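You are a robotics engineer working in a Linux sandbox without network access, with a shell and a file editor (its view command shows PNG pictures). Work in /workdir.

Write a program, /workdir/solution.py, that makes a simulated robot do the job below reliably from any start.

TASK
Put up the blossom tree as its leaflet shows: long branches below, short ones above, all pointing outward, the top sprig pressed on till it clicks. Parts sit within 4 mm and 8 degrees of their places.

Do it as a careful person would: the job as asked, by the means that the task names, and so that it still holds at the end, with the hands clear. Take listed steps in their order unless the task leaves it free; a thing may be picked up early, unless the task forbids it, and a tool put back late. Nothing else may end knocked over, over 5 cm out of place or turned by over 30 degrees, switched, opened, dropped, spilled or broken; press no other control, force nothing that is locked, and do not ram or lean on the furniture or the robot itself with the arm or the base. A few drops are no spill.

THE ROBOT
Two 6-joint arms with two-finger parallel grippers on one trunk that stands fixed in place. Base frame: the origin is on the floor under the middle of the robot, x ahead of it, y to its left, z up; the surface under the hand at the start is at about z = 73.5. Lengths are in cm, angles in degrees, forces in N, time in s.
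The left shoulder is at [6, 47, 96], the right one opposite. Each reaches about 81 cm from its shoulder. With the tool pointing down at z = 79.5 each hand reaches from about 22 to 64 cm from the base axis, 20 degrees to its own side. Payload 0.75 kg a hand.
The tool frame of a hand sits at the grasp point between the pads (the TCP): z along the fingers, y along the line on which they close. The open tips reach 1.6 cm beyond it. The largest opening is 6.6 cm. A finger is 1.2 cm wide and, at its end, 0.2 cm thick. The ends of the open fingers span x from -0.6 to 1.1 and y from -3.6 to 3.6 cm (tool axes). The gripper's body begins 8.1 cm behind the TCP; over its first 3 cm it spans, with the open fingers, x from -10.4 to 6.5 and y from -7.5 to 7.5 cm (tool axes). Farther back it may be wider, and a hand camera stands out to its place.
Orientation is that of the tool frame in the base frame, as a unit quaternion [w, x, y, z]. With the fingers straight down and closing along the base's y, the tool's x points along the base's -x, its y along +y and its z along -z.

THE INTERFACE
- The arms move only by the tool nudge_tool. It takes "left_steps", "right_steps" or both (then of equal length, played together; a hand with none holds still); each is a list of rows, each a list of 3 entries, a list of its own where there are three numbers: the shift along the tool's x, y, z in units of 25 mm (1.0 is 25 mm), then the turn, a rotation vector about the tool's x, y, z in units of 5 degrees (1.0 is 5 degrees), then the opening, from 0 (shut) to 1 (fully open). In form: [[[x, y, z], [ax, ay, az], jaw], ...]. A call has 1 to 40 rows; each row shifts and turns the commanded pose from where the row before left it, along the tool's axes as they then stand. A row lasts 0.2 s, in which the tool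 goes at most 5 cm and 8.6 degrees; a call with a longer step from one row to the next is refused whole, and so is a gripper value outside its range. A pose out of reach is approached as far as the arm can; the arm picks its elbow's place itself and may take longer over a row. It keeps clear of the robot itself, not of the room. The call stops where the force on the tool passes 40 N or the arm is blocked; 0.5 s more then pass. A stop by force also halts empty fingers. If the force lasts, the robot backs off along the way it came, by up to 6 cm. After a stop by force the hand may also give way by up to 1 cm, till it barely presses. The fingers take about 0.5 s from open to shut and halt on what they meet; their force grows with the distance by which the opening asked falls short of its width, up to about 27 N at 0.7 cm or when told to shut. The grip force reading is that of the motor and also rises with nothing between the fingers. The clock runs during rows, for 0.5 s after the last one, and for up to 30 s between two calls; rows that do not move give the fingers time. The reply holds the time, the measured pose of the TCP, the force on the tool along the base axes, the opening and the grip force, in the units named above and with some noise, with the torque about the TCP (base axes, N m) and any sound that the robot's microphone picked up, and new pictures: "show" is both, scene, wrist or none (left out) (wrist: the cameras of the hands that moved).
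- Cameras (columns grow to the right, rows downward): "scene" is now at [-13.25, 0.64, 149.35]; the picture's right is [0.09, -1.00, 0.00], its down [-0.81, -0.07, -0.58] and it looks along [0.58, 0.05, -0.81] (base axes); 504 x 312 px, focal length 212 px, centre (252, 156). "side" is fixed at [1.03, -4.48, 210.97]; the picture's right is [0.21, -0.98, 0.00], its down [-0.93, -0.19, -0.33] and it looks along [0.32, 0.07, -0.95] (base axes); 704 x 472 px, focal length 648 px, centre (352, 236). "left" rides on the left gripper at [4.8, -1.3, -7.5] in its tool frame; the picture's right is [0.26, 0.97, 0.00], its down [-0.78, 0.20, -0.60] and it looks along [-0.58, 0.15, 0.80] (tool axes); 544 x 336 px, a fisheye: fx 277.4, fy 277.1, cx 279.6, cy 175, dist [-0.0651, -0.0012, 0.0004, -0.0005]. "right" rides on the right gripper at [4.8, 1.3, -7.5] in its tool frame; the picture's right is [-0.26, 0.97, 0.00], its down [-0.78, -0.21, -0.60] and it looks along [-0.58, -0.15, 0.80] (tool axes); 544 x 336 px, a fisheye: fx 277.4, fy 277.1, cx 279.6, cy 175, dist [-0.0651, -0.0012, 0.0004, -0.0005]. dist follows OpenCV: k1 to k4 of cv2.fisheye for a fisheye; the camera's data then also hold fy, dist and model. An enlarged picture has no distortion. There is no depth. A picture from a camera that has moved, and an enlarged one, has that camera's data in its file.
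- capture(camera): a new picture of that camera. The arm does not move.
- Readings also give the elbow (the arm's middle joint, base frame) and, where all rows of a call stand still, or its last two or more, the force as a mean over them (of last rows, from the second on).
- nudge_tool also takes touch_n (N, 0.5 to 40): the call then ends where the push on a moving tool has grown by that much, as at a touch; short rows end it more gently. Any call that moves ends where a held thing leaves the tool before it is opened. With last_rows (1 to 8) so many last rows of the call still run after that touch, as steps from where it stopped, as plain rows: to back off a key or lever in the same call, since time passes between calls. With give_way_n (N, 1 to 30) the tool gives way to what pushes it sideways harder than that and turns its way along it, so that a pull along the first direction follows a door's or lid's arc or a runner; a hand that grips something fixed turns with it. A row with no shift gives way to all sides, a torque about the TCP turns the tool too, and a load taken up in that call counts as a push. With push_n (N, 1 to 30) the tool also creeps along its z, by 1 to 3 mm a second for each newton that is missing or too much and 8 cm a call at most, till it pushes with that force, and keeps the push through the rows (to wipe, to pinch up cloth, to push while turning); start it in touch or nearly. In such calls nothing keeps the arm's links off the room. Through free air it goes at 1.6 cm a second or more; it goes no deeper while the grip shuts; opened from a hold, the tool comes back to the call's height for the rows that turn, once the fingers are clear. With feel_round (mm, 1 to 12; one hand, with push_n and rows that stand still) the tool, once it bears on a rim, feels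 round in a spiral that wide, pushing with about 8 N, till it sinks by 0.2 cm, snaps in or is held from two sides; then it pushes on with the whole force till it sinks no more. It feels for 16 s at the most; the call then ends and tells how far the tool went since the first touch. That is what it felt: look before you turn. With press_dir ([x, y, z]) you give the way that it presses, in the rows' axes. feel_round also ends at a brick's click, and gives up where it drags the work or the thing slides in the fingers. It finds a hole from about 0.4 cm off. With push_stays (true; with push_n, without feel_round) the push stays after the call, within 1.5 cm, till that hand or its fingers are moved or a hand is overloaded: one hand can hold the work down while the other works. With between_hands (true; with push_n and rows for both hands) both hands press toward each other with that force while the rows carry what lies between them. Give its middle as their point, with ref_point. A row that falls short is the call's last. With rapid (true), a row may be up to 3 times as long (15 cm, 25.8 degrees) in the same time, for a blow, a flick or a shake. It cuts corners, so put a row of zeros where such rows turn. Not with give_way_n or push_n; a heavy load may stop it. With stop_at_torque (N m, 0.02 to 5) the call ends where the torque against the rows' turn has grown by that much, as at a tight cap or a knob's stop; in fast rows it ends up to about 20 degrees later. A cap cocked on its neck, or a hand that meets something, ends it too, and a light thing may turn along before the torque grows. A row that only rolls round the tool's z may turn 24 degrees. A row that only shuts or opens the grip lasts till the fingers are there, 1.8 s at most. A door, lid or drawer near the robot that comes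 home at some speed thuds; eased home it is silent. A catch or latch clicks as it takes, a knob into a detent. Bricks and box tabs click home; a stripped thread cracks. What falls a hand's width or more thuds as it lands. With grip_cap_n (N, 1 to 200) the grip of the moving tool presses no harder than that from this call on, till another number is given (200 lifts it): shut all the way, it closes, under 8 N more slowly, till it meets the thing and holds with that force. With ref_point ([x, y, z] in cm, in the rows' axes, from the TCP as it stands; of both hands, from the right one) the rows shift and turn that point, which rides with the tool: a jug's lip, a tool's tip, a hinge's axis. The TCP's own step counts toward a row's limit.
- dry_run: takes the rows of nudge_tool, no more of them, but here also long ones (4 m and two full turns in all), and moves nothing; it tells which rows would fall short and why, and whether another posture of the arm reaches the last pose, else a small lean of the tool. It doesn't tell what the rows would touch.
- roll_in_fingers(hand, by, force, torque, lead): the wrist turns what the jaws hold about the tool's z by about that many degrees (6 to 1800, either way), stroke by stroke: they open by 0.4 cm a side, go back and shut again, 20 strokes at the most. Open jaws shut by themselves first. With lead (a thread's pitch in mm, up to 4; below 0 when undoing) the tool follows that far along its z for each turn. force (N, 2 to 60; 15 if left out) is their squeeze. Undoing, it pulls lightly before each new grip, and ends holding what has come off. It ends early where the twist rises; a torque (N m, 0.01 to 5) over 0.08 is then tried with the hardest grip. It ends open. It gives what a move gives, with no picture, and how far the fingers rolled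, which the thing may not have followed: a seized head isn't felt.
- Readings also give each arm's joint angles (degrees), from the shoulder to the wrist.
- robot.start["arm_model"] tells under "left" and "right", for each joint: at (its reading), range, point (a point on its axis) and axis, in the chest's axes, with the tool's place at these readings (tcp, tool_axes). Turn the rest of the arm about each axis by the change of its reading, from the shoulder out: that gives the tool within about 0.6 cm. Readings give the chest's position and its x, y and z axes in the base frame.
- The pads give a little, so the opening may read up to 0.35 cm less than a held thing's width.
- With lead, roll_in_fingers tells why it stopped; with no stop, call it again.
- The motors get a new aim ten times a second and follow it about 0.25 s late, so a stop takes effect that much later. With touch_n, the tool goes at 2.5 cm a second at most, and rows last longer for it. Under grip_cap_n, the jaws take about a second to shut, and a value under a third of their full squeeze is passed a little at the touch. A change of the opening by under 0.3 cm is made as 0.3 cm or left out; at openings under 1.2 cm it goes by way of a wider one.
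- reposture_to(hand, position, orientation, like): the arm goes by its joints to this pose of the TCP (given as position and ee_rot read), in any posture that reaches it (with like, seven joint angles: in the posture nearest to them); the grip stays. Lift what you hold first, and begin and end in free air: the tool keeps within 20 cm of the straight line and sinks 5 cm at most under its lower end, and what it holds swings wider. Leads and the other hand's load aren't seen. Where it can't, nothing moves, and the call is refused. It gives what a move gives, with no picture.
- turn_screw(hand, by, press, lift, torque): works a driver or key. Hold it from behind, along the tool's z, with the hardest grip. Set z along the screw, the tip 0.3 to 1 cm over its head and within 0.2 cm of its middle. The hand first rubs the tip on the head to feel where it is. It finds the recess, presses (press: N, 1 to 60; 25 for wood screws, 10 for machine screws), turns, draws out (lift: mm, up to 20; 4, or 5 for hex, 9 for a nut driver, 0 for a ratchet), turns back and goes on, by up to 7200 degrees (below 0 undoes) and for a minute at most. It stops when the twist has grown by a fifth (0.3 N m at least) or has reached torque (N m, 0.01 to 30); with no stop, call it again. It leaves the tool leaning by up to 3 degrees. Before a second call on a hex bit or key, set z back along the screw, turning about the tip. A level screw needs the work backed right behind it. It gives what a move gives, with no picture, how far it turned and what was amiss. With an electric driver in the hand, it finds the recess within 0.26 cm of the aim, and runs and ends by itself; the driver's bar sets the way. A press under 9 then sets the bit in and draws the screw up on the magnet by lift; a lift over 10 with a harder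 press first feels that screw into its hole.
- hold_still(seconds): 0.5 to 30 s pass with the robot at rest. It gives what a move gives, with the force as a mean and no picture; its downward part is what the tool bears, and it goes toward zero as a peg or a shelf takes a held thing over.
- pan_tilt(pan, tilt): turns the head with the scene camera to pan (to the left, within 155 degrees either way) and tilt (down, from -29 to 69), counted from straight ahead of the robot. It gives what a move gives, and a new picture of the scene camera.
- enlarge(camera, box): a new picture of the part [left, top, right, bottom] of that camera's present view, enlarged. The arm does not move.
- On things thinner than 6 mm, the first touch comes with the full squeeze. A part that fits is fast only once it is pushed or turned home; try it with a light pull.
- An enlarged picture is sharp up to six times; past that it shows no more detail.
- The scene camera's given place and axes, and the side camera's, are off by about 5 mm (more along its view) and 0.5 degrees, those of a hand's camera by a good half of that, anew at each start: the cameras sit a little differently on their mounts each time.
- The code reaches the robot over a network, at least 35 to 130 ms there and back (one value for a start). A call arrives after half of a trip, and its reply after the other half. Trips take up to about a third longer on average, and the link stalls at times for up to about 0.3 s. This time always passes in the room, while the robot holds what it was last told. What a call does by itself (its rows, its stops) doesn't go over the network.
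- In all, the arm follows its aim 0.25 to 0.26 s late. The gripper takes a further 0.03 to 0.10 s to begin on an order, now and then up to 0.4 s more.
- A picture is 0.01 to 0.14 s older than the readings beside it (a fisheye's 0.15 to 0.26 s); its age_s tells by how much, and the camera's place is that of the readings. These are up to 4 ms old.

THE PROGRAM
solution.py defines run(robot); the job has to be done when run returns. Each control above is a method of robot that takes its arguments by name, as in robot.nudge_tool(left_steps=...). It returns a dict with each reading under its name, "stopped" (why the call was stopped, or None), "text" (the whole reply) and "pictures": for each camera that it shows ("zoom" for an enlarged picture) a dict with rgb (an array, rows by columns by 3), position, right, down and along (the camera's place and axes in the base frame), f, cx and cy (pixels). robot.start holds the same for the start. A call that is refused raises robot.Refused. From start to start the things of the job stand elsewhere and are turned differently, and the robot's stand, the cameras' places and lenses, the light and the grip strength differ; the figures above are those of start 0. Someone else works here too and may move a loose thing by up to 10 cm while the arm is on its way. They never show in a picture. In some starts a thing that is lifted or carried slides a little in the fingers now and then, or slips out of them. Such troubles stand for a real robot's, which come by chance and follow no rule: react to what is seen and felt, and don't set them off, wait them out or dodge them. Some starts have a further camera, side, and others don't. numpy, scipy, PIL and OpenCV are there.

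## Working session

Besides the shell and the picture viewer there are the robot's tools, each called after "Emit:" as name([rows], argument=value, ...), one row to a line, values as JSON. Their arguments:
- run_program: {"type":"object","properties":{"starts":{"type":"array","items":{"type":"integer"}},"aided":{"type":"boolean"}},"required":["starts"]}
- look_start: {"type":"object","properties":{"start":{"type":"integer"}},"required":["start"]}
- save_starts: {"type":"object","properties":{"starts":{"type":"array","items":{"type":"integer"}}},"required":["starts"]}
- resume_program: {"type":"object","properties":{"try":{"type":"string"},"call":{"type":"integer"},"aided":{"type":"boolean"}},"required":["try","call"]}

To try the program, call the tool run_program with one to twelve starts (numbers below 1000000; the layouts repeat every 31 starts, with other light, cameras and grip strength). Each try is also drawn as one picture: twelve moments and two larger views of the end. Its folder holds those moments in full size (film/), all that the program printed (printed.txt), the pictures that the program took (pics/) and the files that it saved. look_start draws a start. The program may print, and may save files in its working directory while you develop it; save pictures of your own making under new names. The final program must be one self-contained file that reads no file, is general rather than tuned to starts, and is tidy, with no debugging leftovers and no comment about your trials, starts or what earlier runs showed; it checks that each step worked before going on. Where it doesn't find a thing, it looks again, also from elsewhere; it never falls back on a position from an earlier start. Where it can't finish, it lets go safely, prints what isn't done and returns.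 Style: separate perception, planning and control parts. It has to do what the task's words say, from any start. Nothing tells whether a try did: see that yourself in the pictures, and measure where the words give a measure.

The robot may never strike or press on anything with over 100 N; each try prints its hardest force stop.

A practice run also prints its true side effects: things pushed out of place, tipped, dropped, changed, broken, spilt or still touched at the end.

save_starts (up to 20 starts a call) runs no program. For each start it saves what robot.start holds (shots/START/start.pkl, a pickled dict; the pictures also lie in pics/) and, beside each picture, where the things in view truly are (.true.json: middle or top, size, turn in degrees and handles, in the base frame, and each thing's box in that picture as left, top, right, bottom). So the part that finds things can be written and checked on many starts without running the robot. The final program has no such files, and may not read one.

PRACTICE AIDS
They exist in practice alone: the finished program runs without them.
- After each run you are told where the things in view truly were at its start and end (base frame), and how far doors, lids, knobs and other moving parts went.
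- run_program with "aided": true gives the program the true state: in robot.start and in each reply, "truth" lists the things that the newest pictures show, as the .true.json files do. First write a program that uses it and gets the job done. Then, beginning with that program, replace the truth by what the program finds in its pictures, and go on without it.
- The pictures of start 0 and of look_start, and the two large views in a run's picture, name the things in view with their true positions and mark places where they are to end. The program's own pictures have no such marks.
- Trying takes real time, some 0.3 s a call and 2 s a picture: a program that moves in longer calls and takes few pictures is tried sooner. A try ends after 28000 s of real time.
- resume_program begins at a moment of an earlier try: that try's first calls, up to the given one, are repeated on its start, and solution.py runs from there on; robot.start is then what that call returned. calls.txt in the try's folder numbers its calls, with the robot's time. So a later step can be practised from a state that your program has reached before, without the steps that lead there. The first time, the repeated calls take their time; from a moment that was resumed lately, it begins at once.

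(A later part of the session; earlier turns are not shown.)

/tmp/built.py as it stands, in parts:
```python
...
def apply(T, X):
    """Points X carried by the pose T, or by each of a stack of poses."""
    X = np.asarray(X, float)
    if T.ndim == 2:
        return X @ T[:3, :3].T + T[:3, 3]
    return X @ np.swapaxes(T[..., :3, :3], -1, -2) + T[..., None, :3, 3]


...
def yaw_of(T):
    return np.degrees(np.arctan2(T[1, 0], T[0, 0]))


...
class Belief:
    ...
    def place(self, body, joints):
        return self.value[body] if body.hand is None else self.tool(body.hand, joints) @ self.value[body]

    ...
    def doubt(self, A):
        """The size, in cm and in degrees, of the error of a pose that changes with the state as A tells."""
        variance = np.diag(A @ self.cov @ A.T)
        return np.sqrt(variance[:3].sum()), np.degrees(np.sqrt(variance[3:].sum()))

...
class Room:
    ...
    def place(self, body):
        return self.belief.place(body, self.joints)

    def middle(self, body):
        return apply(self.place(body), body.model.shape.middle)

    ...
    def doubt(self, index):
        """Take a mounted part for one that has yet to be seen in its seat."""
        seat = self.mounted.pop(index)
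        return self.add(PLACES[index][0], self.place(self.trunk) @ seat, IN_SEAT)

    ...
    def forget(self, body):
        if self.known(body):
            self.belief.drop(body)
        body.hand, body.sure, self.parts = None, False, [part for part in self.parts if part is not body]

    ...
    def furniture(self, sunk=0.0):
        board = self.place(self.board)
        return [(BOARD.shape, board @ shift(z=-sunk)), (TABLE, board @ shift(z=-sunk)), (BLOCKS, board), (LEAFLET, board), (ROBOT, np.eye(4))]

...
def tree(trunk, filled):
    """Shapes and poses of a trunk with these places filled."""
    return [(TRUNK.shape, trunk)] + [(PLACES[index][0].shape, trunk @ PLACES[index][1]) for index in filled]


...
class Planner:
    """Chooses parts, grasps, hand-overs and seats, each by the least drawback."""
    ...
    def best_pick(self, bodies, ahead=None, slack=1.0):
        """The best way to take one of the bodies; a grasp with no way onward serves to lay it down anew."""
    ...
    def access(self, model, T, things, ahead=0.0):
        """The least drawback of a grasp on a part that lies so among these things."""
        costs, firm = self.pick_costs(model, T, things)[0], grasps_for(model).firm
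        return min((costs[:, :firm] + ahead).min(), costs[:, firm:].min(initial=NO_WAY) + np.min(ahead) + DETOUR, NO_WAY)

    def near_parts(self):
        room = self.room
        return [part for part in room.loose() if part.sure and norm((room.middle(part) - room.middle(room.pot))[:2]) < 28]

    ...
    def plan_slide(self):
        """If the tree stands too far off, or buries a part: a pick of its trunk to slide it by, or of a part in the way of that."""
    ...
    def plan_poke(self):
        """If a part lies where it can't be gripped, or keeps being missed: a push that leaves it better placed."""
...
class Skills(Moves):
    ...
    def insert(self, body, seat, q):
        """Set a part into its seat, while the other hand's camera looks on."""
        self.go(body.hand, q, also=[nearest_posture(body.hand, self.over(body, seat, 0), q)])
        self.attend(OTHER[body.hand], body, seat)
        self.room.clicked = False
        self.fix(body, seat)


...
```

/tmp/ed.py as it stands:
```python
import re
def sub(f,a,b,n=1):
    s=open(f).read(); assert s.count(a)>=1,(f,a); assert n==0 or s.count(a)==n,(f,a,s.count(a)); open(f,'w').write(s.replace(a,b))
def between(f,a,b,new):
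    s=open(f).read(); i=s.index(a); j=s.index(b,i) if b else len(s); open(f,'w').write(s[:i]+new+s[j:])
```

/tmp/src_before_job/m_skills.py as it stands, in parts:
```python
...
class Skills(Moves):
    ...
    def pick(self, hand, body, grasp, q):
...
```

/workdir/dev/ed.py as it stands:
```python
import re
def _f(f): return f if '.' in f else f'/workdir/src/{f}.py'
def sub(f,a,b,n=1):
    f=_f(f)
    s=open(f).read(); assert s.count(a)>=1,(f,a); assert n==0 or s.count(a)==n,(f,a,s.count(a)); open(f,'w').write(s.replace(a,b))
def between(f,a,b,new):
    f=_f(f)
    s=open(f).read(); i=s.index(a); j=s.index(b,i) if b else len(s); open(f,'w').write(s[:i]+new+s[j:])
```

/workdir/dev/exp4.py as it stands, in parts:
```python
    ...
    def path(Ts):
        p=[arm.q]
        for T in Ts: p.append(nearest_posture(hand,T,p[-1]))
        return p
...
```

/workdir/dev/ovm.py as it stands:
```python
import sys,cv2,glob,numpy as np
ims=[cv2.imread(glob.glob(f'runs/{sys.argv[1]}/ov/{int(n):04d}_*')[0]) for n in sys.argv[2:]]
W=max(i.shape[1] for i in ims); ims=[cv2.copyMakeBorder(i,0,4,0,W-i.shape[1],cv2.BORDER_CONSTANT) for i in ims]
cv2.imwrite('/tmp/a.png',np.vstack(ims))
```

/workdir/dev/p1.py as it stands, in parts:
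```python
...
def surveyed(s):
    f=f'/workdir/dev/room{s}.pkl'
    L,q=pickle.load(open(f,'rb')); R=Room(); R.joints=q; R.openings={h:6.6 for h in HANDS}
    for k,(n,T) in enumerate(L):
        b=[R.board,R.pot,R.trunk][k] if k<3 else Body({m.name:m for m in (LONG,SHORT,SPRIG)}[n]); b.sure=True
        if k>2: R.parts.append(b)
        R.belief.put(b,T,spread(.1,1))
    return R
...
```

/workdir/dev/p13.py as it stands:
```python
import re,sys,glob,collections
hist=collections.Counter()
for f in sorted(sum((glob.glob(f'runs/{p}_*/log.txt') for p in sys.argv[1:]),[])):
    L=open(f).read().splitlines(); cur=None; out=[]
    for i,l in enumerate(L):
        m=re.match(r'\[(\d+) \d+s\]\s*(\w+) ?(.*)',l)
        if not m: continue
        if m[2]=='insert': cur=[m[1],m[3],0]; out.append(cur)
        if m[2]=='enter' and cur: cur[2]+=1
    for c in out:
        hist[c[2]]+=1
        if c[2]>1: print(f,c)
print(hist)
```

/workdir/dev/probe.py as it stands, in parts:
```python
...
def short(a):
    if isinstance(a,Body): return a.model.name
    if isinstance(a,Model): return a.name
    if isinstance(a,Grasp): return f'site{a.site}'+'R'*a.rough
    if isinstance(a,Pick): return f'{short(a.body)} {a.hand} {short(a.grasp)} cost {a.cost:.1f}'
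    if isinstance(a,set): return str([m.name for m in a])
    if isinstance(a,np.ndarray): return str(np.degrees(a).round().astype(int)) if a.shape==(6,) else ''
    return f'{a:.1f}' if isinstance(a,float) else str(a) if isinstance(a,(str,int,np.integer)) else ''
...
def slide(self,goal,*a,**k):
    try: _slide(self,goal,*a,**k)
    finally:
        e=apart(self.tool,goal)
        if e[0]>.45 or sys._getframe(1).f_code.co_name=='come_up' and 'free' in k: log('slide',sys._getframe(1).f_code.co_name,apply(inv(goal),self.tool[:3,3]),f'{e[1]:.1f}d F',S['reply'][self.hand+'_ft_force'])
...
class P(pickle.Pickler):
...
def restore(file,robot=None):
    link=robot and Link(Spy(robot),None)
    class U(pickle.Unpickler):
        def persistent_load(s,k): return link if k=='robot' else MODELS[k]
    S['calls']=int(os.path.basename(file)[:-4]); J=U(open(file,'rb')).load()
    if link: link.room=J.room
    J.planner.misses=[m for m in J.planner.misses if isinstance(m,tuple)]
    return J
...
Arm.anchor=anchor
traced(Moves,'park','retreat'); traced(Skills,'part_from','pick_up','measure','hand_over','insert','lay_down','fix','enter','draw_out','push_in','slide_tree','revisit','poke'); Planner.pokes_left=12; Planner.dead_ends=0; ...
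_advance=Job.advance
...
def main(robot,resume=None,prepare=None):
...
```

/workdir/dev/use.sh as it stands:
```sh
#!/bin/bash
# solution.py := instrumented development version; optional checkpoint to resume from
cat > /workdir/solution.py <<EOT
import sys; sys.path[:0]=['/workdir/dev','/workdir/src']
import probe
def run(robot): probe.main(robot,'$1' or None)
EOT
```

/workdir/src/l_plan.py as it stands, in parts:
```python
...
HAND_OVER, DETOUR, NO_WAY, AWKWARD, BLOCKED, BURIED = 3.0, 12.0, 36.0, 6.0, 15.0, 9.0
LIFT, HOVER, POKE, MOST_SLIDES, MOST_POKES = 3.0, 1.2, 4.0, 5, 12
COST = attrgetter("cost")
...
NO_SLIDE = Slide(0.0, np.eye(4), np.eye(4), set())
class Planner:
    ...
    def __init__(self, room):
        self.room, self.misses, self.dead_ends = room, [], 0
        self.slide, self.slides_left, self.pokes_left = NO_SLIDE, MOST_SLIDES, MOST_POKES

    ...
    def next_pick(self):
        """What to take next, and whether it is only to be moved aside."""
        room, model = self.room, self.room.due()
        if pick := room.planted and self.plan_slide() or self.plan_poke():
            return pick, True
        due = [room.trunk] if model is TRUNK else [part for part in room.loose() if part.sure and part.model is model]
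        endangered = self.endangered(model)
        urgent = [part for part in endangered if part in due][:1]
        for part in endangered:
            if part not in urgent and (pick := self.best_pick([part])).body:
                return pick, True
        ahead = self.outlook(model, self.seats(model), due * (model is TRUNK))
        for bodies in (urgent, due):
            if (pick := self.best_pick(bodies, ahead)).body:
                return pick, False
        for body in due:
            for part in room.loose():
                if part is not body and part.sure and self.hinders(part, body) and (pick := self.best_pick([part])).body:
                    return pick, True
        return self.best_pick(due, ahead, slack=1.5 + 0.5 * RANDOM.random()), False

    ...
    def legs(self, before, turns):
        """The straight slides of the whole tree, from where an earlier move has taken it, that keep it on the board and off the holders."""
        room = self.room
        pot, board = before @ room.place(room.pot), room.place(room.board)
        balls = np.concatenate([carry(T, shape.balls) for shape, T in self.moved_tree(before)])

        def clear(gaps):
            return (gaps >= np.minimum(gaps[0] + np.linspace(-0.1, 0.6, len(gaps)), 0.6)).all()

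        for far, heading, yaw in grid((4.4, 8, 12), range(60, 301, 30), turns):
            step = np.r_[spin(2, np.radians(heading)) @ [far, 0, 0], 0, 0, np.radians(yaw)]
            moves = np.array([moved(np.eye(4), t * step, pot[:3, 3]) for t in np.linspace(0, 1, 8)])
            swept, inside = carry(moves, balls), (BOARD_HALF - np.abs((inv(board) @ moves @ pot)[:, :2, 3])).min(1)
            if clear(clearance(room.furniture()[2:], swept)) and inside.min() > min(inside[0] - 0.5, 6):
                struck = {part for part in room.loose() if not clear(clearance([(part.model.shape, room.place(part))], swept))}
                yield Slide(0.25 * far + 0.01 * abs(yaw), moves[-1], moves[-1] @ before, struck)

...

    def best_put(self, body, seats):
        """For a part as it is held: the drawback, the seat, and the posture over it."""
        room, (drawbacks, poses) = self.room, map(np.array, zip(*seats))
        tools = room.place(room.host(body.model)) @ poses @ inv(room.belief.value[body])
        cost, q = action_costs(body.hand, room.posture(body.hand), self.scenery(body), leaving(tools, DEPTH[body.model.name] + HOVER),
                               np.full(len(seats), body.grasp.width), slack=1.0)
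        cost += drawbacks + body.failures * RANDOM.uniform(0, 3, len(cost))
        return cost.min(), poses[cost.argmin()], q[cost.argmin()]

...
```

```bash
cd /workdir && cat > dev/q.py <<'EOF'
import sys; sys.path.insert(0,'/workdir/dev')
from ed import *
sub('l_plan','LIFT, HOVER, POKE, MOST_SLIDES, MOST_POKES = 3.0, 1.2, 4.0, 5, 12','LIFT, HOVER, POKE = 3.0, 1.2, 4.0\nMOST_SLIDES, MOST_POKES, MOST_REMOVALS = 5, 12, 9')
sub('l_plan','self.slide, self.slides_left, self.pokes_left = NO_SLIDE, MOST_SLIDES, MOST_POKES','self.slide, self.slides_left, self.pokes_left, self.removals_left = NO_SLIDE, MOST_SLIDES, MOST_POKES, MOST_REMOVALS')
sub('l_plan','if pick := room.planted and self.plan_slide() or self.plan_poke():','if pick := room.planted and self.plan_slide() or self.plan_poke() or self.plan_removal():')
sub('l_plan','range(60, 301, 30)','range(0, 360, 30)')
sub('l_plan','''    def best_put(self, body, seats):''','''    def access_under(self, part, filled):
        """How hard a part is to get at with just these places of the tree filled."""
        room = self.room
        things = [(POT.shape, room.place(room.pot))] + tree(room.place(room.trunk), filled) + room.furniture(sunk=0.3)
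        return self.access(part.model, room.place(part), things)

    def plan_removal(self):
        """If the branches bury a part: a pick that takes one of them off again, the short ones before the long ones."""
        room, filled = self.room, set(self.room.mounted)
        topmost = [index for index in filled if PLACES[index][0] is PLACES[max(filled)][0] is not SPRIG]
        for part in self.near_parts() if topmost and self.removals_left else ():
            if self.access_under(part, ()) < self.access_under(part, filled) == NO_WAY:
                for index in sorted(topmost, key=lambda k: self.access_under(part, filled - {k}) - self.access_under(part, [k])):
                    seat, branch = room.mounted[index], room.doubt(index)
                    if (pick := self.best_pick([branch], 0.0)).body and not pick.grasp.rough:
                        self.removals_left -= 1
                        return pick
                    room.mounted[index] = seat
                    room.forget(branch)
        return None

    def best_put(self, body, seats):''')
sub('dev/probe.py','Planner.pokes_left=12;','Planner.pokes_left=12; Planner.removals_left=9;')
EOF
dev/py dev/q.py && cat > dev/q.py <<'EOF'
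from p1 import *
import probe
J=probe.restore(f'runs/058_start415/ck/556.pkl'); R,P=J.room,J.planner
t=time.time(); p=P.plan_slide(); print('slide',p and probe.short(p),P.slide.cost,(apply(P.slide.leg,R.middle(R.pot))-R.middle(R.pot)),yaw_of(P.slide.leg),time.time()-t)
for _ in range(8):
    t=time.time(); p=P.plan_removal()
    if not p: break
    print(probe.short(p),R.middle(p.body),sorted(R.mounted),time.time()-t); R.forget(p.body)
print(P.access_under(R.parts[0],R.mounted))
EOF
dev/py dev/q.py; cat dev/t_poke.py
```

```text
slide trunk right site0 cost 18.0 -6.74206327836244 [3.81 2.2  0.  ] 0.0 4.890680551528931
short right site2 cost 3.3 [54.01 -1.92 91.67] [0, 1, 2, 3, 5, 6] 0.8347468376159668
short right site2 cost 1.8 [46.02  3.53 92.49] [0, 1, 2, 3, 6] 0.2563619613647461
short right site0 cost 0.7 [46.16 -7.58 92.09] [0, 1, 2, 3] 0.22978997230529785
long right site2 cost 1.7 [55.79 -8.7  86.67] [0, 1, 2] 0.7322289943695068
5.99143071734145
# pokes every lying part twice before building
import probe
from probe import *
def prepare(J):
    R,P=J.room,J.planner
    J.survey(); J.calibrate(); J.take_stock()
    for k in range(8):
        try:
            lying=sorted([b for b in R.loose() if b.sure and not R.plugged(b)],key=lambda b:(b.model.name!='sprig',R.middle(b)[1]))
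            b=lying[(k//2 if k<4 else k)%len(lying)]; before=R.place(b)
            pick=P.best_poke(b,P.scenery(b))
            if not pick.body: log('POKE none'); continue
            J.poke(pick); J.take_stock()
            n=min((x for x in R.loose() if x.model is b.model),key=lambda x:norm(R.middle(x)-apply(pick.end,b.model.shape.middle)))
            m=b.model.shape.middle
            log('POKE',b.model.name,'planned',(apply(pick.end,m)-apply(before,m))[:2].round(1),round(yaw_of(pick.end@inv(before))),'got',(R.middle(n)-apply(before,m))[:2].round(1),round(yaw_of(R.place(n)@inv(before))),n.sure,f'access {P.access(b.model,pick.end,P.scenery(n)):.1f} {P.access(b.model,R.place(n),P.scenery(n)):.1f}')
        except Setback: J.stand_clear(); J.survey(); J.take_stock()
```

```bash
cd /workdir && cat > solution.py <<'EOF'
import sys; sys.path[:0]=['/workdir/dev','/workdir/src']
import probe
def prepare(J): J.planner.slides_left=0
def run(robot): probe.main(robot,'/workdir/runs/058_start415/ck/556.pkl',prepare)
EOF
sed -n 554,558p runs/058_start415/calls.txt | cut -c1-150
```

```text
554 1039.8 s nudge_tool
555 1039.9 s enlarge
556 1040.0 s enlarge
557 1053.5 s nudge_tool
558 1058.4 s nudge_tool
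```

Emit:
resume_program(try="058_start415", call=556)

```text
start 415: the program ran to its end; ended at 1690 s after 328 calls; force stops 0; side effects: none; picture: runs/059_start415/film.png
truly, at the start (base frame, cm): blue glazed pot middle [48.5, 0.8, 77.1], turned 91.0 degrees; tree trunk middle [32.8, -0.5, 82.7], turned 69.0 degrees; long branch middle [33.5, 32.6, 75.1], turned -149.0 degrees; long branch middle [39.7, 14.1, 78.8], turned 90.0 degrees; long branch middle [48.9, 14.2, 78.8], turned 90.0 degrees; long branch middle [58.1, 14.3, 78.8], turned 90.0 degrees; short branch middle [50.2, -19.5, 76.0], turned -46.0 degrees; short branch middle [44.0, -13.4, 76.4], turned 13.0 degrees; short branch middle [51.6, -39.9, 75.1], turned -55.0 degrees; top sprig middle [62.3, -17.1, 75.5], turned 93.0 degrees; blossom tree work board middle [56.2, -5.7, 75.4], turned -90.0 degrees
truly, at the end (base frame, cm): blue glazed pot middle [47.7, -2.0, 77.1], turned 94.0 degrees; tree trunk middle [47.7, -2.0, 85.0], turned 3.0 degrees; long branch middle [55.4, -9.0, 86.6], turned -42.0 degrees; long branch middle [54.7, 5.7, 87.2], turned 48.0 degrees; long branch middle [39.9, 5.0, 86.4], turned 138.0 degrees; long branch middle [40.7, -9.7, 87.4], turned -132.0 degrees; short branch middle [45.6, 3.6, 92.3], turned 113.0 degrees; short branch middle [53.7, -2.0, 91.5], turned 3.0 degrees; short branch middle [45.7, -7.6, 91.9], turned -107.0 degrees; top sprig middle [47.7, -1.7, 95.8], turned 77.0 degrees
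DONE
off 0.00/0.0 0.00/0.0 0.00/0.0 0.00/0.0 0.00/0.0 0.00/0.0 0.00/0.0 0.00/0.0 cpu 74 wall 736
```

```bash
cd /workdir && grep -E "step|SETBACK|parts|slide_tree|poke|endangered|pick_up|lay_down|draw_out|force|!!" runs/059_start415/log.txt | cut -c1-170 | head -70; cat solution.py
```

```text
[568 1048s]  parts  sure 1 of 1
[568 1048s] ---- step sprig cpu 3
[568 1048s] pick_up short right site2 cost 3.5
[575 1067s]  draw_out short
[583 1096s] lay_down short
[591 1118s] ---- step short cpu 9
[595 1123s]  parts sh[ 40 -29]/44 sure 2 of 2
[595 1123s] pick_up short right site2 cost 1.9
[602 1141s]  draw_out short
[610 1170s] lay_down short
[618 1195s] ---- step short cpu 17
[622 1201s]  parts sh[ 59 -22]/90 sure 3 of 3
[622 1201s] pick_up short right site0 cost 1.0
[629 1224s]  draw_out short
[637 1231s] lay_down short
[645 1255s] ---- step short cpu 26
[649 1262s]  parts sh[ 50 -30]/87 sure 4 of 4
[649 1262s] pick_up long right site2 cost 1.7
[656 1280s]  draw_out long
[664 1310s] lay_down long
[672 1338s] ---- step long cpu 36
[676 1344s]  parts lo[ 35 -15]/29 sure 5 of 5
[676 1344s] endangered [('sprig', array([60., -9., 76.]))]
[676 1344s] pick_up sprig right site0 cost 30.0
[686 1365s] lay_down sprig
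[693 1377s] ---- step long cpu 41
[697 1384s]  parts sp[ 62 -30]/92 sure 5 of 5
[697 1384s] pick_up long right site2 cost 1.4
[707 1408s] ---- step long cpu 47
[732 1444s] ---- step short cpu 49
[732 1444s] pick_up short right site2 cost 2.0
[742 1462s] ---- step short cpu 51
[758 1490s]    force right [11.8, 12.7, 2.0] settle
[765 1499s]    force right [11.1, 11.7, 2.8] follow
[768 1499s] ---- step short cpu 54
[768 1499s] pick_up short right site2 cost 3.4
[778 1519s] ---- step short cpu 55
[801 1554s] ---- step short cpu 58
[801 1554s] pick_up short right site2 cost 3.4
[811 1575s] ---- step short cpu 59
[836 1611s] ---- step sprig cpu 62
[836 1611s] pick_up sprig right site0 cost 4.7
[847 1641s] ---- step sprig cpu 68
[866 1669s]   !! nudge_tool None heard: snap
[884 1688s]  parts  sure 0 of 0
import sys; sys.path[:0]=['/workdir/dev','/workdir/src']
import probe
def prepare(J): J.planner.slides_left=0
def run(robot): probe.main(robot,'/workdir/runs/058_start415/ck/556.pkl',prepare)
```

View /workdir/runs/059_start415/film.png

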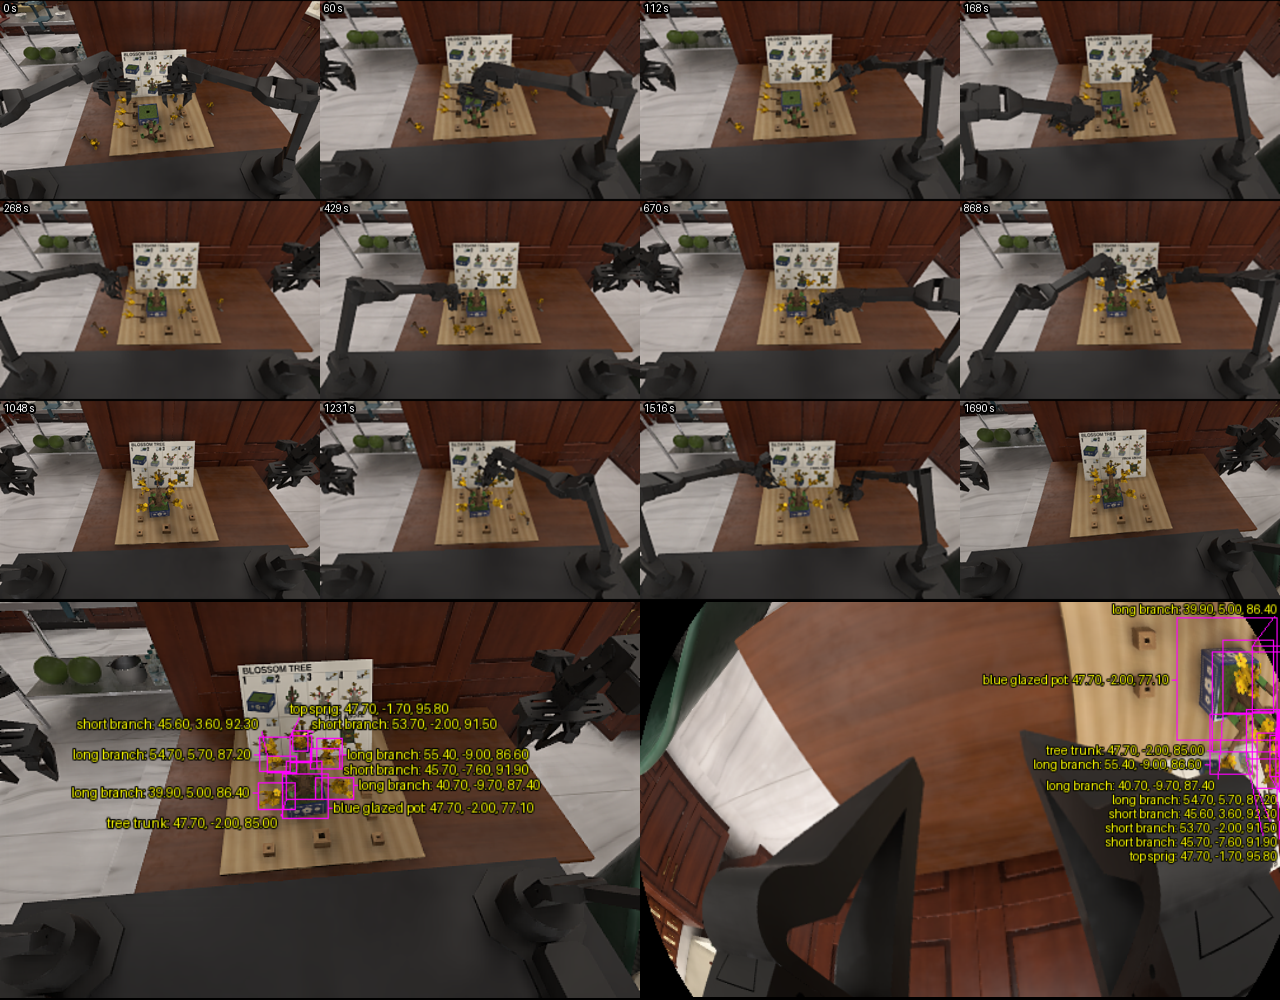

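```bash
cd /workdir && dev/use.sh /workdir/runs/058_start415/ck/556.pkl && cat solution.py
```

```text
import sys; sys.path[:0]=['/workdir/dev','/workdir/src']
import probe
def run(robot): probe.main(robot,'/workdir/runs/058_start415/ck/556.pkl' or None)
```

Emit:
resume_program(try="058_start415", call=556)

```text
start 415: the program ran to its end; ended at 1279 s after 119 calls; force stops 0; side effects: none; picture: runs/060_start415/film.png
truly, at the start (base frame, cm): blue glazed pot middle [48.5, 0.8, 77.1], turned 91.0 degrees; tree trunk middle [32.8, -0.5, 82.7], turned 69.0 degrees; long branch middle [33.5, 32.6, 75.1], turned -149.0 degrees; long branch middle [39.7, 14.1, 78.8], turned 90.0 degrees; long branch middle [48.9, 14.2, 78.8], turned 90.0 degrees; long branch middle [58.1, 14.3, 78.8], turned 90.0 degrees; short branch middle [50.2, -19.5, 76.0], turned -46.0 degrees; short branch middle [44.0, -13.4, 76.4], turned 13.0 degrees; short branch middle [51.6, -39.9, 75.1], turned -55.0 degrees; top sprig middle [62.3, -17.1, 75.5], turned 93.0 degrees; blossom tree work board middle [56.2, -5.7, 75.4], turned -90.0 degrees
truly, at the end (base frame, cm): blue glazed pot middle [50.4, 0.2, 77.1], turned 94.0 degrees; tree trunk middle [50.4, 0.2, 85.0], turned 4.0 degrees; long branch middle [58.3, -6.6, 86.6], turned -41.0 degrees; long branch middle [57.2, 8.1, 87.2], turned 49.0 degrees; long branch middle [42.5, 7.0, 86.4], turned 139.0 degrees; long branch middle [43.6, -7.7, 87.4], turned -131.0 degrees; short branch middle [48.1, 5.7, 92.3], turned 114.0 degrees; short branch middle [56.4, 0.4, 91.5], turned 4.0 degrees; short branch middle [48.5, -5.5, 91.9], turned -106.0 degrees; top sprig middle [50.3, 0.4, 95.8],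 turned 109.0 degrees
DONE
off 0.00/0.0 0.00/0.0 0.00/0.0 0.00/0.0 0.00/0.0 0.00/0.0 0.00/0.0 0.00/0.0 cpu 48 wall 252
```

```bash
cd /workdir && dev/use.sh && cat dev/p18.py; for r in 057 058; do echo == $r; dev/py dev/p18.py $r | tail -15; done; for r in 057 058; do echo $r lost: $(cat runs/${r}_*/log.txt | grep -c LOST) enters: $(cat runs/${r}_*/log.txt | grep -c " enter [a-z]") ; done
```

```text
import re,sys,glob,collections,numpy as np
tot=collections.Counter(); 
for d in sorted(sum((glob.glob(f'runs/{p}_*/') for p in sys.argv[1:]),[])):
    L=open(d+'log.txt').read().splitlines(); hand=None; bad=[]
    for i,l in enumerate(L):
        if m:=re.search(r'shut (\w+)',l): hand=m[1][0]
        if ' offset ' in l and 'F None' not in l and ' obs ' in L[i-1]:
            o=L[i-1]; P=re.findall(r'(\w):(\w\w) (\d+)/(\d+)',o); names=list(dict.fromkeys(p[1] for p in P))
            if len(names)<2: continue
            b,h=names; out=np.array([[int(p[2]),int(p[3])] for p in P if p[1]==b and p[0]!=hand]).reshape(-1,2)
            ok='LOST' not in o; good=out[out[:,0]>.35*out[:,1]].sum(0); r=out.sum(0)
            kind='lost' if not ok else 'outside<.35' if r[0]<.35*r[1] else 'outside<.55' if r[0]<.55*r[1] else 'little' if r[0]<3 else 'fine'
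            tot[b,kind]+=1
            if kind!='fine': bad.append(f"{l.split()[0][1:]}{b}:{kind[0]+kind[-2:]}")
    print(d[5:-1],' '.join(bad))
for k in sorted(tot): print(k,tot[k])
== 057
('lo', 'fine') 148
('lo', 'lost') 3
('lo', 'outside<.35') 1
('lo', 'outside<.55') 6
('sh', 'fine') 105
('sh', 'little') 3
('sh', 'outside<.55') 2
('sp', 'fine') 34
('sp', 'little') 6
('sp', 'lost') 5
('sp', 'outside<.55') 2
('tr', 'fine') 37
('tr', 'lost') 11
('tr', 'outside<.35') 3
('tr', 'outside<.55') 7
== 058
058_start419 
058_start420 
058_start421 
058_start422 235lo:o55 239lo:o35
058_start423 561sp:o55 565sp:o55 573sp:o55
058_start424 
058_start425 
('lo', 'fine') 151
('lo', 'outside<.35') 1
('lo', 'outside<.55') 1
('sh', 'fine') 110
('sh', 'outside<.55') 1
('sp', 'fine') 42
('sp', 'outside<.55') 3
('tr', 'fine') 36
057 lost: 55 enters: 119
058 lost: 23 enters: 116
```

```bash
cd /workdir && grep -B48 "sprig does not go in" runs/058_start423/log.txt | grep -v settle | cut -c1-190; echo; grep -B10 "can't reach that far" runs/058_start425/log.txt | cut -c1-190; echo;  grep -B10 "held up on its way" runs/058_start415/log.txt | cut -c1-190; echo; grep -B8 "fingers missed" runs/058_start421/log.txt | cut -c1-190
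```

```text
[508 824s]  anchor right [ 0.12 -0.03  0.05 -0.4  -0.17  0.33]
[511 834s]  obs r:sp 11/11 -> sprig 0.20cm 0.2d 
[513 838s]  slide come_up [-0.14  0.04  0.09] 0.3d F [-6.3, -3.2, 2.8]
[514 841s]  shut right 1.7 9.5
[515 844s]  shut right 1.7 9.3
[516 846s]  measure sprig
[518 846s]   obs r:sp 6/8 s:sp 4/4 -> sprig 0.10cm 4.1d 
[518 846s] ---- step sprig cpu 115
[518 846s] seats [0. 0. 0. 0.]
[518 846s] best_put 1.4
[518 846s] insert sprig  [ 62  44  57 -58  65  87]
[518 846s]  anchor right [ 0.03  0.25 -0.44 -0.1   0.25  0.15]
[519 846s]  park left
[526 870s]  obs l:sp 4/7 r:sp 6/7 s:sp 0/0 l:tr 34/48 r:tr 37/45 s:tr 0/0 -> sprig 0.15cm 1.2d  trunk 0.10cm 0.2d 
[526 870s]  offset [0.22 0.07 2.06] [ 0.1 -1.5  0.6] F [-0.4, -1.6, 1.2]
[526 870s]  fix sprig 
[526 870s]   enter sprig 
[530 871s]    obs l:sp 5/8 r:sp 5/7 s:sp 0/0 l:tr 33/47 r:tr 38/49 s:tr 0/0 -> sprig 0.11cm 0.8d  trunk 0.02cm 0.1d 
[530 871s]    offset [0.12 0.15 1.99] [-0.4  0.1  0.6] F [0.4, -1.3, 0.6]
[531 874s]    slide enter [-0.44 -0.04 -0.1 ] 0.8d F [-0.1, -1.6, 2.7]
[537 884s]    slide enter [-0.67  0.03 -0.28] 0.7d F [-1.4, -0.1, 6.1]
[540 884s]    obs l:sp 6/9 r:sp 5/8 s:sp 0/0 l:tr 30/44 r:tr 38/51 s:tr 0/0 -> sprig 0.02cm 2.2d  trunk 0.12cm 0.7d 
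[540 884s]    offset [0.16 0.11 1.21] [ 3.2 -0.4  0.7] F [-1.4, -0.1, 6.1]
[540 884s]   enter sprig 
[544 886s]    obs l:sp 5/9 r:sp 5/8 s:sp 0/0 l:tr 30/44 r:tr 38/52 s:tr 0/0 -> sprig 0.02cm 1.5d  trunk 0.11cm 0.6d 
[544 886s]    offset [-0.04  0.25  1.89] [ 1.  -0.7  0.4] F [-6.5, -11.9, -1.2]
[546 890s]    slide enter [-0.74  0.12 -0.33] 0.9d F [0.3, 3.3, 6.7]
[549 890s]    obs l:sp 5/9 r:sp 4/8 s:sp 0/0 l:tr 30/44 r:tr 39/51 s:tr 0/0 -> sprig LOST trunk 0.11cm 0.6d 
[549 890s]    obs l:sp 7/10 r:sp 5/8 s:sp 0/0 l:tr 30/44 r:tr 39/51 s:tr 0/0 -> sprig 0.37cm 1.6d  trunk 0.11cm 0.6d 
[549 890s]    offset [-0.13  0.27  1.14] [-0.   0.1 -0.4] F [0.3, 3.3, 6.7]
[549 890s]   enter sprig 
[553 893s]    obs l:sp 6/10 r:sp 5/8 s:sp 0/0 l:tr 30/43 r:tr 42/52 s:tr 0/0 -> sprig 0.06cm 1.1d  trunk 0.11cm 0.6d 
[553 893s]    offset [0.04 0.23 1.58] [-1.2 -1.5 -1.1] F [6.7, 13.7, -1.0]
[558 902s]    slide enter [-0.65  0.24 -0.18] 1.0d F [2.0, 4.2, 6.3]
[561 902s]    obs l:sp 6/11 r:sp 5/9 s:sp 0/0 l:tr 28/41 r:tr 37/49 s:tr 0/0 -> sprig 0.02cm 2.4d  trunk 0.15cm 0.8d 
[561 902s]    offset [0.07 0.2  1.14] [ 3.3 -1.   1.1] F [2.0, 4.2, 6.3]
[561 902s]   enter sprig 
[565 904s]    obs l:sp 5/10 r:sp 4/8 s:sp 0/0 l:tr 29/41 r:tr 41/52 s:tr 0/0 -> sprig LOST trunk 0.18cm 0.8d 
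[565 904s]    obs l:sp 5/10 r:sp 5/8 s:sp 0/0 l:tr 29/41 r:tr 41/52 s:tr 0/0 -> sprig 0.12cm 5.1d  trunk 0.18cm 0.8d 
[565 904s]    offset [-0.13  0.36  1.57] [ 3.8 -2.8 -0.6] F [-4.6, -10.1, -0.3]
[570 914s]    slide enter [-0.67  0.16 -0.19] 1.2d F [2.3, 6.5, 8.3]
[573 914s]    obs l:sp 6/11 r:sp 6/9 s:sp 0/0 l:tr 28/41 r:tr 39/50 s:tr 0/0 -> sprig 0.08cm 1.5d  trunk 0.13cm 0.6d 
[573 914s]    offset [0.09 0.2  1.17] [ 2.9  0.5 -0.7] F [2.3, 6.5, 8.3]
[573 914s]   SETBACK the sprig does not go in

[270 489s]   enter long 
[274 491s]    obs l:lo 8/9 r:lo 11/12 s:lo 2/3 l:tr 19/19 r:tr 82/106 s:tr 43/54 -> long 0.02cm 0.1d  trunk 0.00cm 0.0d 
[274 491s]    offset [-0.1   0.07  2.55] [0.3 0.2 0. ] F [-1.4, 5.9, 0.5]
[275 493s]    slide enter [-0.23  0.47  0.45] 0.6d F [3.0, -6.0, 3.4]
[280 503s]    settle 0.69 0.6d -> 0.11 0.3d in 5
[281 504s]    force left [8.5, -14.1, 0.9] follow
[281 504s]    slide enter [ 0.47 -0.45 -0.52] 0.8d F [8.5, -14.1, 0.9]
[284 504s]    obs l:lo 8/8 r:lo 10/11 s:lo 1/3 l:tr 18/20 r:tr 78/106 s:tr 36/48 -> long 0.09cm 2.8d  trunk 0.08cm 0.6d 
[284 504s]    offset [0.32 0.29 2.  ] [ 2.6 -3.  -1. ] F [8.5, -14.1, 0.9]
[284 504s]   enter long 
[284 504s]    SETBACK the left arm can't reach that far

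[109 220s] pick_up long left site0 cost 26.7
[109 220s]  anchor left [ 0.04 -0.04  0.   -0.14 -0.03  0.2 ]
[112 230s]  obs l:lo 14/14 -> long 0.12cm 0.6d 
[114 234s]  settle 0.22 0.6d -> 0.07 0.2d in 1
[115 236s]  slide come_up [-0.13  0.08  0.03] 0.2d F [-12.8, 7.1, 0.8]
[116 239s]  shut left 1.34 10.1
[117 242s]  shut left 1.34 9.8
[117 242s]  draw_out long
[119 244s]   force left [22.5, -14.5, -11.7] follow
[120 245s]   force left [12.1, -10.0, -14.7] follow
[120 245s]   SETBACK the left hand was held up on its way

[435 724s] seats [0. 0. 0. 0.]
[435 724s] pick_up sprig right site0 cost 1.6
[435 724s]  anchor right [-0.11 -0.27 -0.02  0.09 -0.   -0.02]
[438 736s]  obs r:sp 7/9 -> sprig 1.14cm 3.3d 
[439 738s]  settle 0.15 0.1d -> 0.15 0.1d in 0
[440 739s]  slide come_up [ 0.04  0.05 -0.05] 0.3d F [-3.7, -1.5, 3.6]
[441 743s]  shut right 0.0 19.1
[442 745s]  shut right 0.0 18.9
[444 748s]  SETBACK the fingers missed the sprig
```

```bash
cd /workdir && dev/py dev/p13.py 057 058 2>&1 | tail -14; grep -A45 "sprig does not go in" runs/058_start423/log.txt | grep -v -E "settle|retreat|park|anchor" | cut -c1-170; dev/py dev/ovm.py 058_start423 530 561 573
```

```text
runs/057_start402/log.txt ['402', 'short  [28 40 57 21 50 19]', 2]
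runs/057_start403/log.txt ['170', 'long  [48 39 63 -9 68  3]', 2]
runs/057_start406/log.txt ['147', 'trunk  [ 57  48  41 -31  83  78]', 2]
runs/057_start407/log.txt ['197', 'long  [  6  21  95  28  59 -20]', 3]
runs/057_start407/log.txt ['633', 'sprig  [ 34  29  82 -57  69 -80]', 3]
runs/057_start408/log.txt ['120', 'trunk  [ 47  47  42 -27  76  63]', 2]
runs/058_start416/log.txt ['616', 'sprig  [ 52  48  46 -14  38  18]', 2]
runs/058_start422/log.txt ['228', 'long  [ 44  58  31 -28  75   3]', 2]
runs/058_start423/log.txt ['268', 'long  [ 55  47  48  -5  61 -77]', 2]
runs/058_start423/log.txt ['518', 'sprig  [ 62  44  57 -58  65  87]', 4]
runs/058_start425/log.txt ['263', 'long  [ 57  57  34 154 -63 -10]', 2]
Counter({1: 209, 2: 8, 3: 2, 0: 1, 4: 1})
[573 914s]   SETBACK the sprig does not go in
[573 914s]   part_from sprig 
[577 917s]    obs l:sp 4/9 r:sp 5/9 s:sp 0/0 l:tr 31/43 r:tr 40/53 s:tr 2/2 -> sprig LOST trunk 0.13cm 0.6d 
[577 917s]    obs l:sp 5/9 r:sp 5/9 s:sp 0/0 l:tr 31/43 r:tr 40/53 s:tr 2/2 -> sprig 0.23cm 5.3d  trunk 0.14cm 0.6d 
[577 917s]    offset [-0.07  0.33  2.55] [-2.2 -1.3 -2.8] F [-0.8, -1.5, -3.4]
[577 917s] stand_clear
[578 921s]  shut right 2.03 13.2
[581 935s] survey
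[594 936s]  obs s:po 87/94 -> pot 0.04cm 0.1d 
[594 936s]  obs s:tr 70/101 -> trunk 0.09cm 0.3d 
[594 936s]  parts sp[ 54 -17]/86? sure 0 of 1
[594 936s] ---- step sprig cpu 127
[594 936s] measure sprig
[596 936s]  obs r:sp 6/9 s:sp 2/8 -> sprig LOST
[596 936s]  obs r:sp 7/9 s:sp 6/6 -> sprig 0.70cm 11.1d 
[596 936s] seats [0. 0. 0. 0.]
[596 936s] best_put 1.8
[596 936s] insert sprig  [ 62  40  67 -65  55  91]
[603 956s]  obs l:sp 6/6 r:sp 5/5 s:sp 0/0 l:tr 40/48 r:tr 30/43 s:tr 1/2 -> sprig 0.13cm 0.3d  trunk 0.06cm 0.2d 
[603 956s]  offset [ 0.28 -0.1   2.23] [-0.1 -0.5 -0.2] F [0.3, 0.3, 2.4]
[603 956s]  fix sprig 
[603 956s]   enter sprig 
[607 958s]    obs l:sp 6/7 r:sp 6/6 s:sp 0/0 l:tr 40/50 r:tr 32/44 s:tr 1/2 -> sprig 0.02cm 0.6d  trunk 0.02cm 0.1d 
[607 958s]    offset [-0.04 -0.06  2.03] [-0.5  0.3 -0.1] F [-1.4, -1.8, 1.9]
[613 964s]    obs l:sp 8/8 r:sp 8/8 s:sp 0/0 l:tr 34/45 r:tr 28/44 s:tr 0/0 -> sprig 0.22cm 0.7d  trunk 0.04cm 0.3d 
[613 964s]    offset [0.04 0.02 0.25] [ 0.8 -0.7  0.2] F [-0.8, 0.2, 2.5]
[615 967s]   press -5.0 F [1.3, 2.1, 2.5] [48.15 -0.19 94.64]
[616 968s]   !! nudge_tool None heard: snap
[616 968s]   press -9.0 F [2.2, 2.1, 13.7] [48.13 -0.14 94.51]
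[617 970s]   press -2.0 F [-0.3, -4.0, 2.0] [48.09 -0.23 94.57]
[617 970s]   part_from sprig 
[622 973s]   obs l:tr 34/45 r:tr 34/49 s:tr 0/0 -> trunk 0.04cm 0.4d 
[622 973s]   obs l:sp 9/9 r:sp 9/9 s:sp 0/0 -> sprig 0.02cm 0.2d 
[622 973s]   offset [-0.   -0.   -0.02] [-0.1 -0.  -0.1] F None
[622 973s] stand_clear
[624 984s] survey
```

View /tmp/a.png

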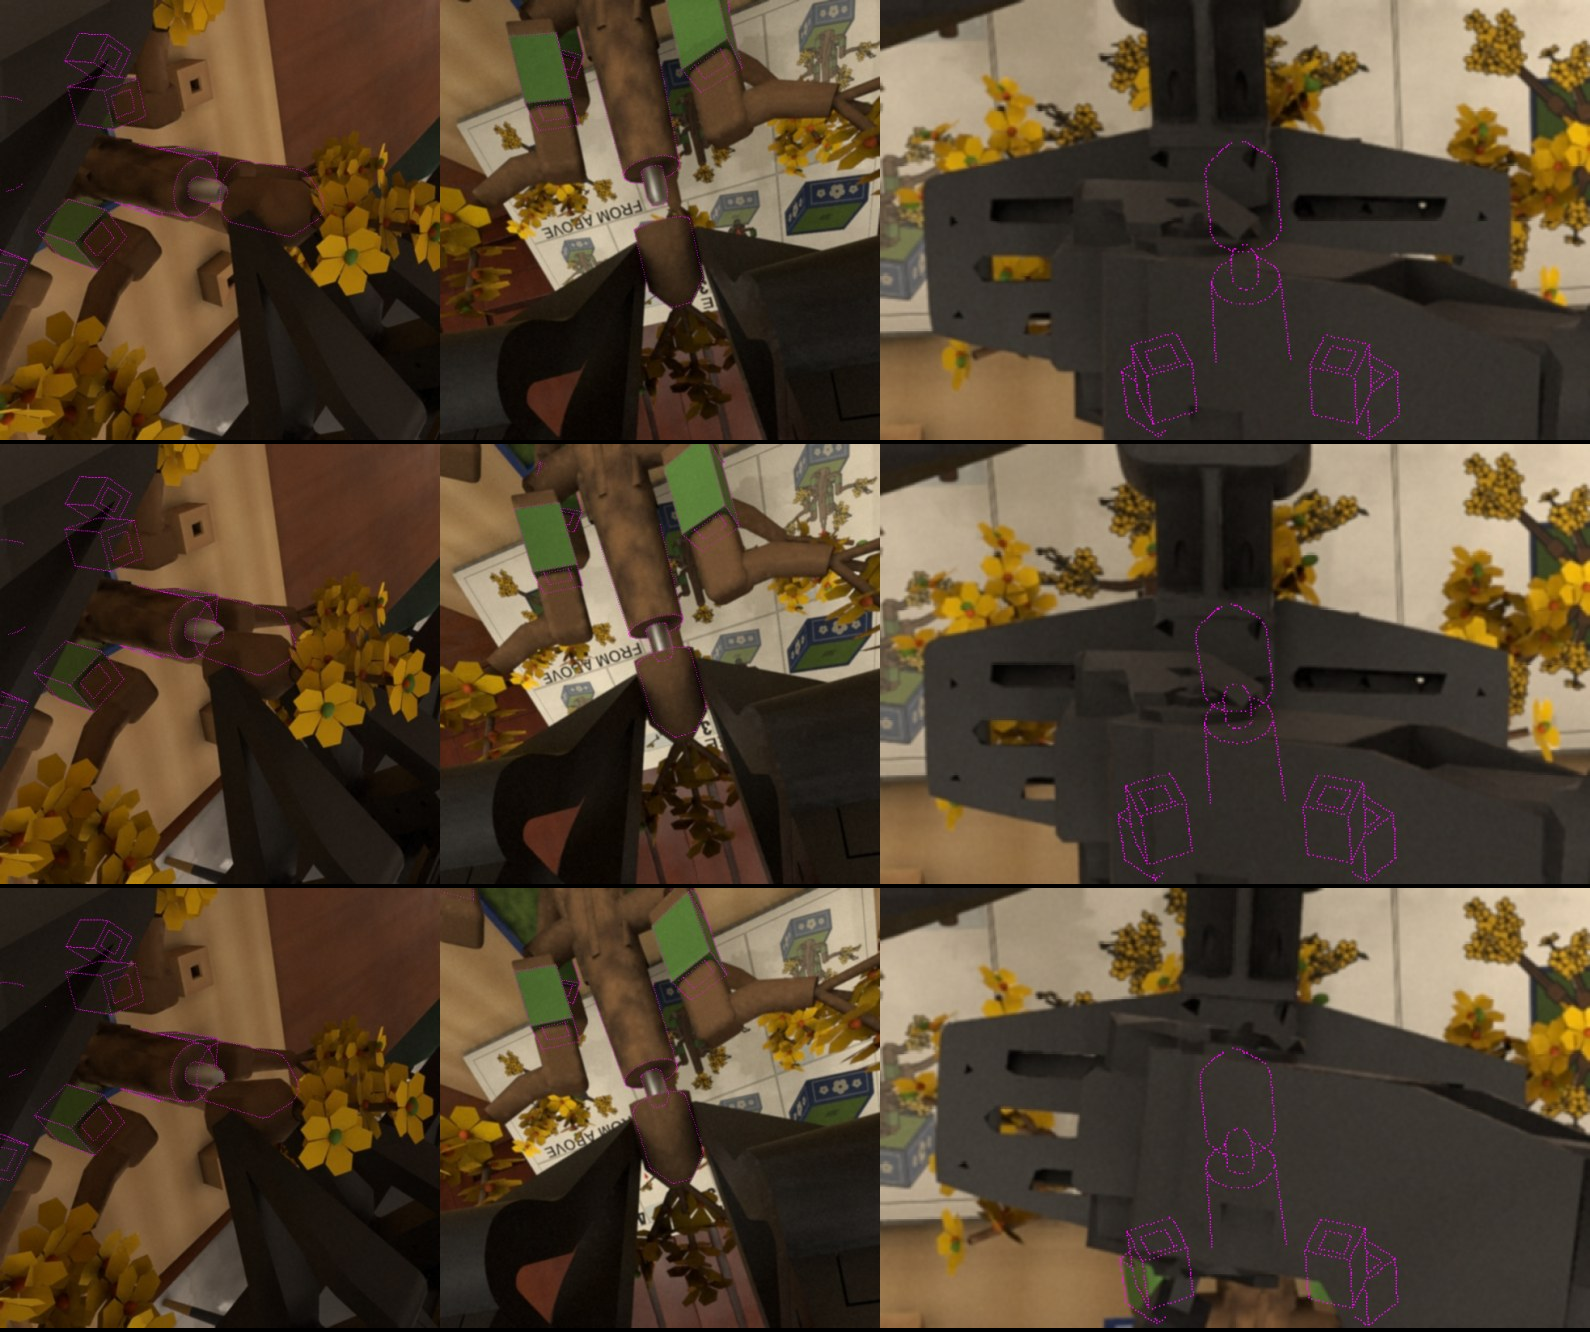

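```bash
cd /workdir && dev/py dev/build.py && dev/py dev/lint.py && rm -rf backup/src_v14 && cp -r src backup/src_v14 && cp solution.py backup/solution_v14.py && dev/use.sh
```

```text
/workdir/solution.py 2969 lines
/tmp/built.py 2969 lines
unknown attributes {'SIDES'} longest line 150
```

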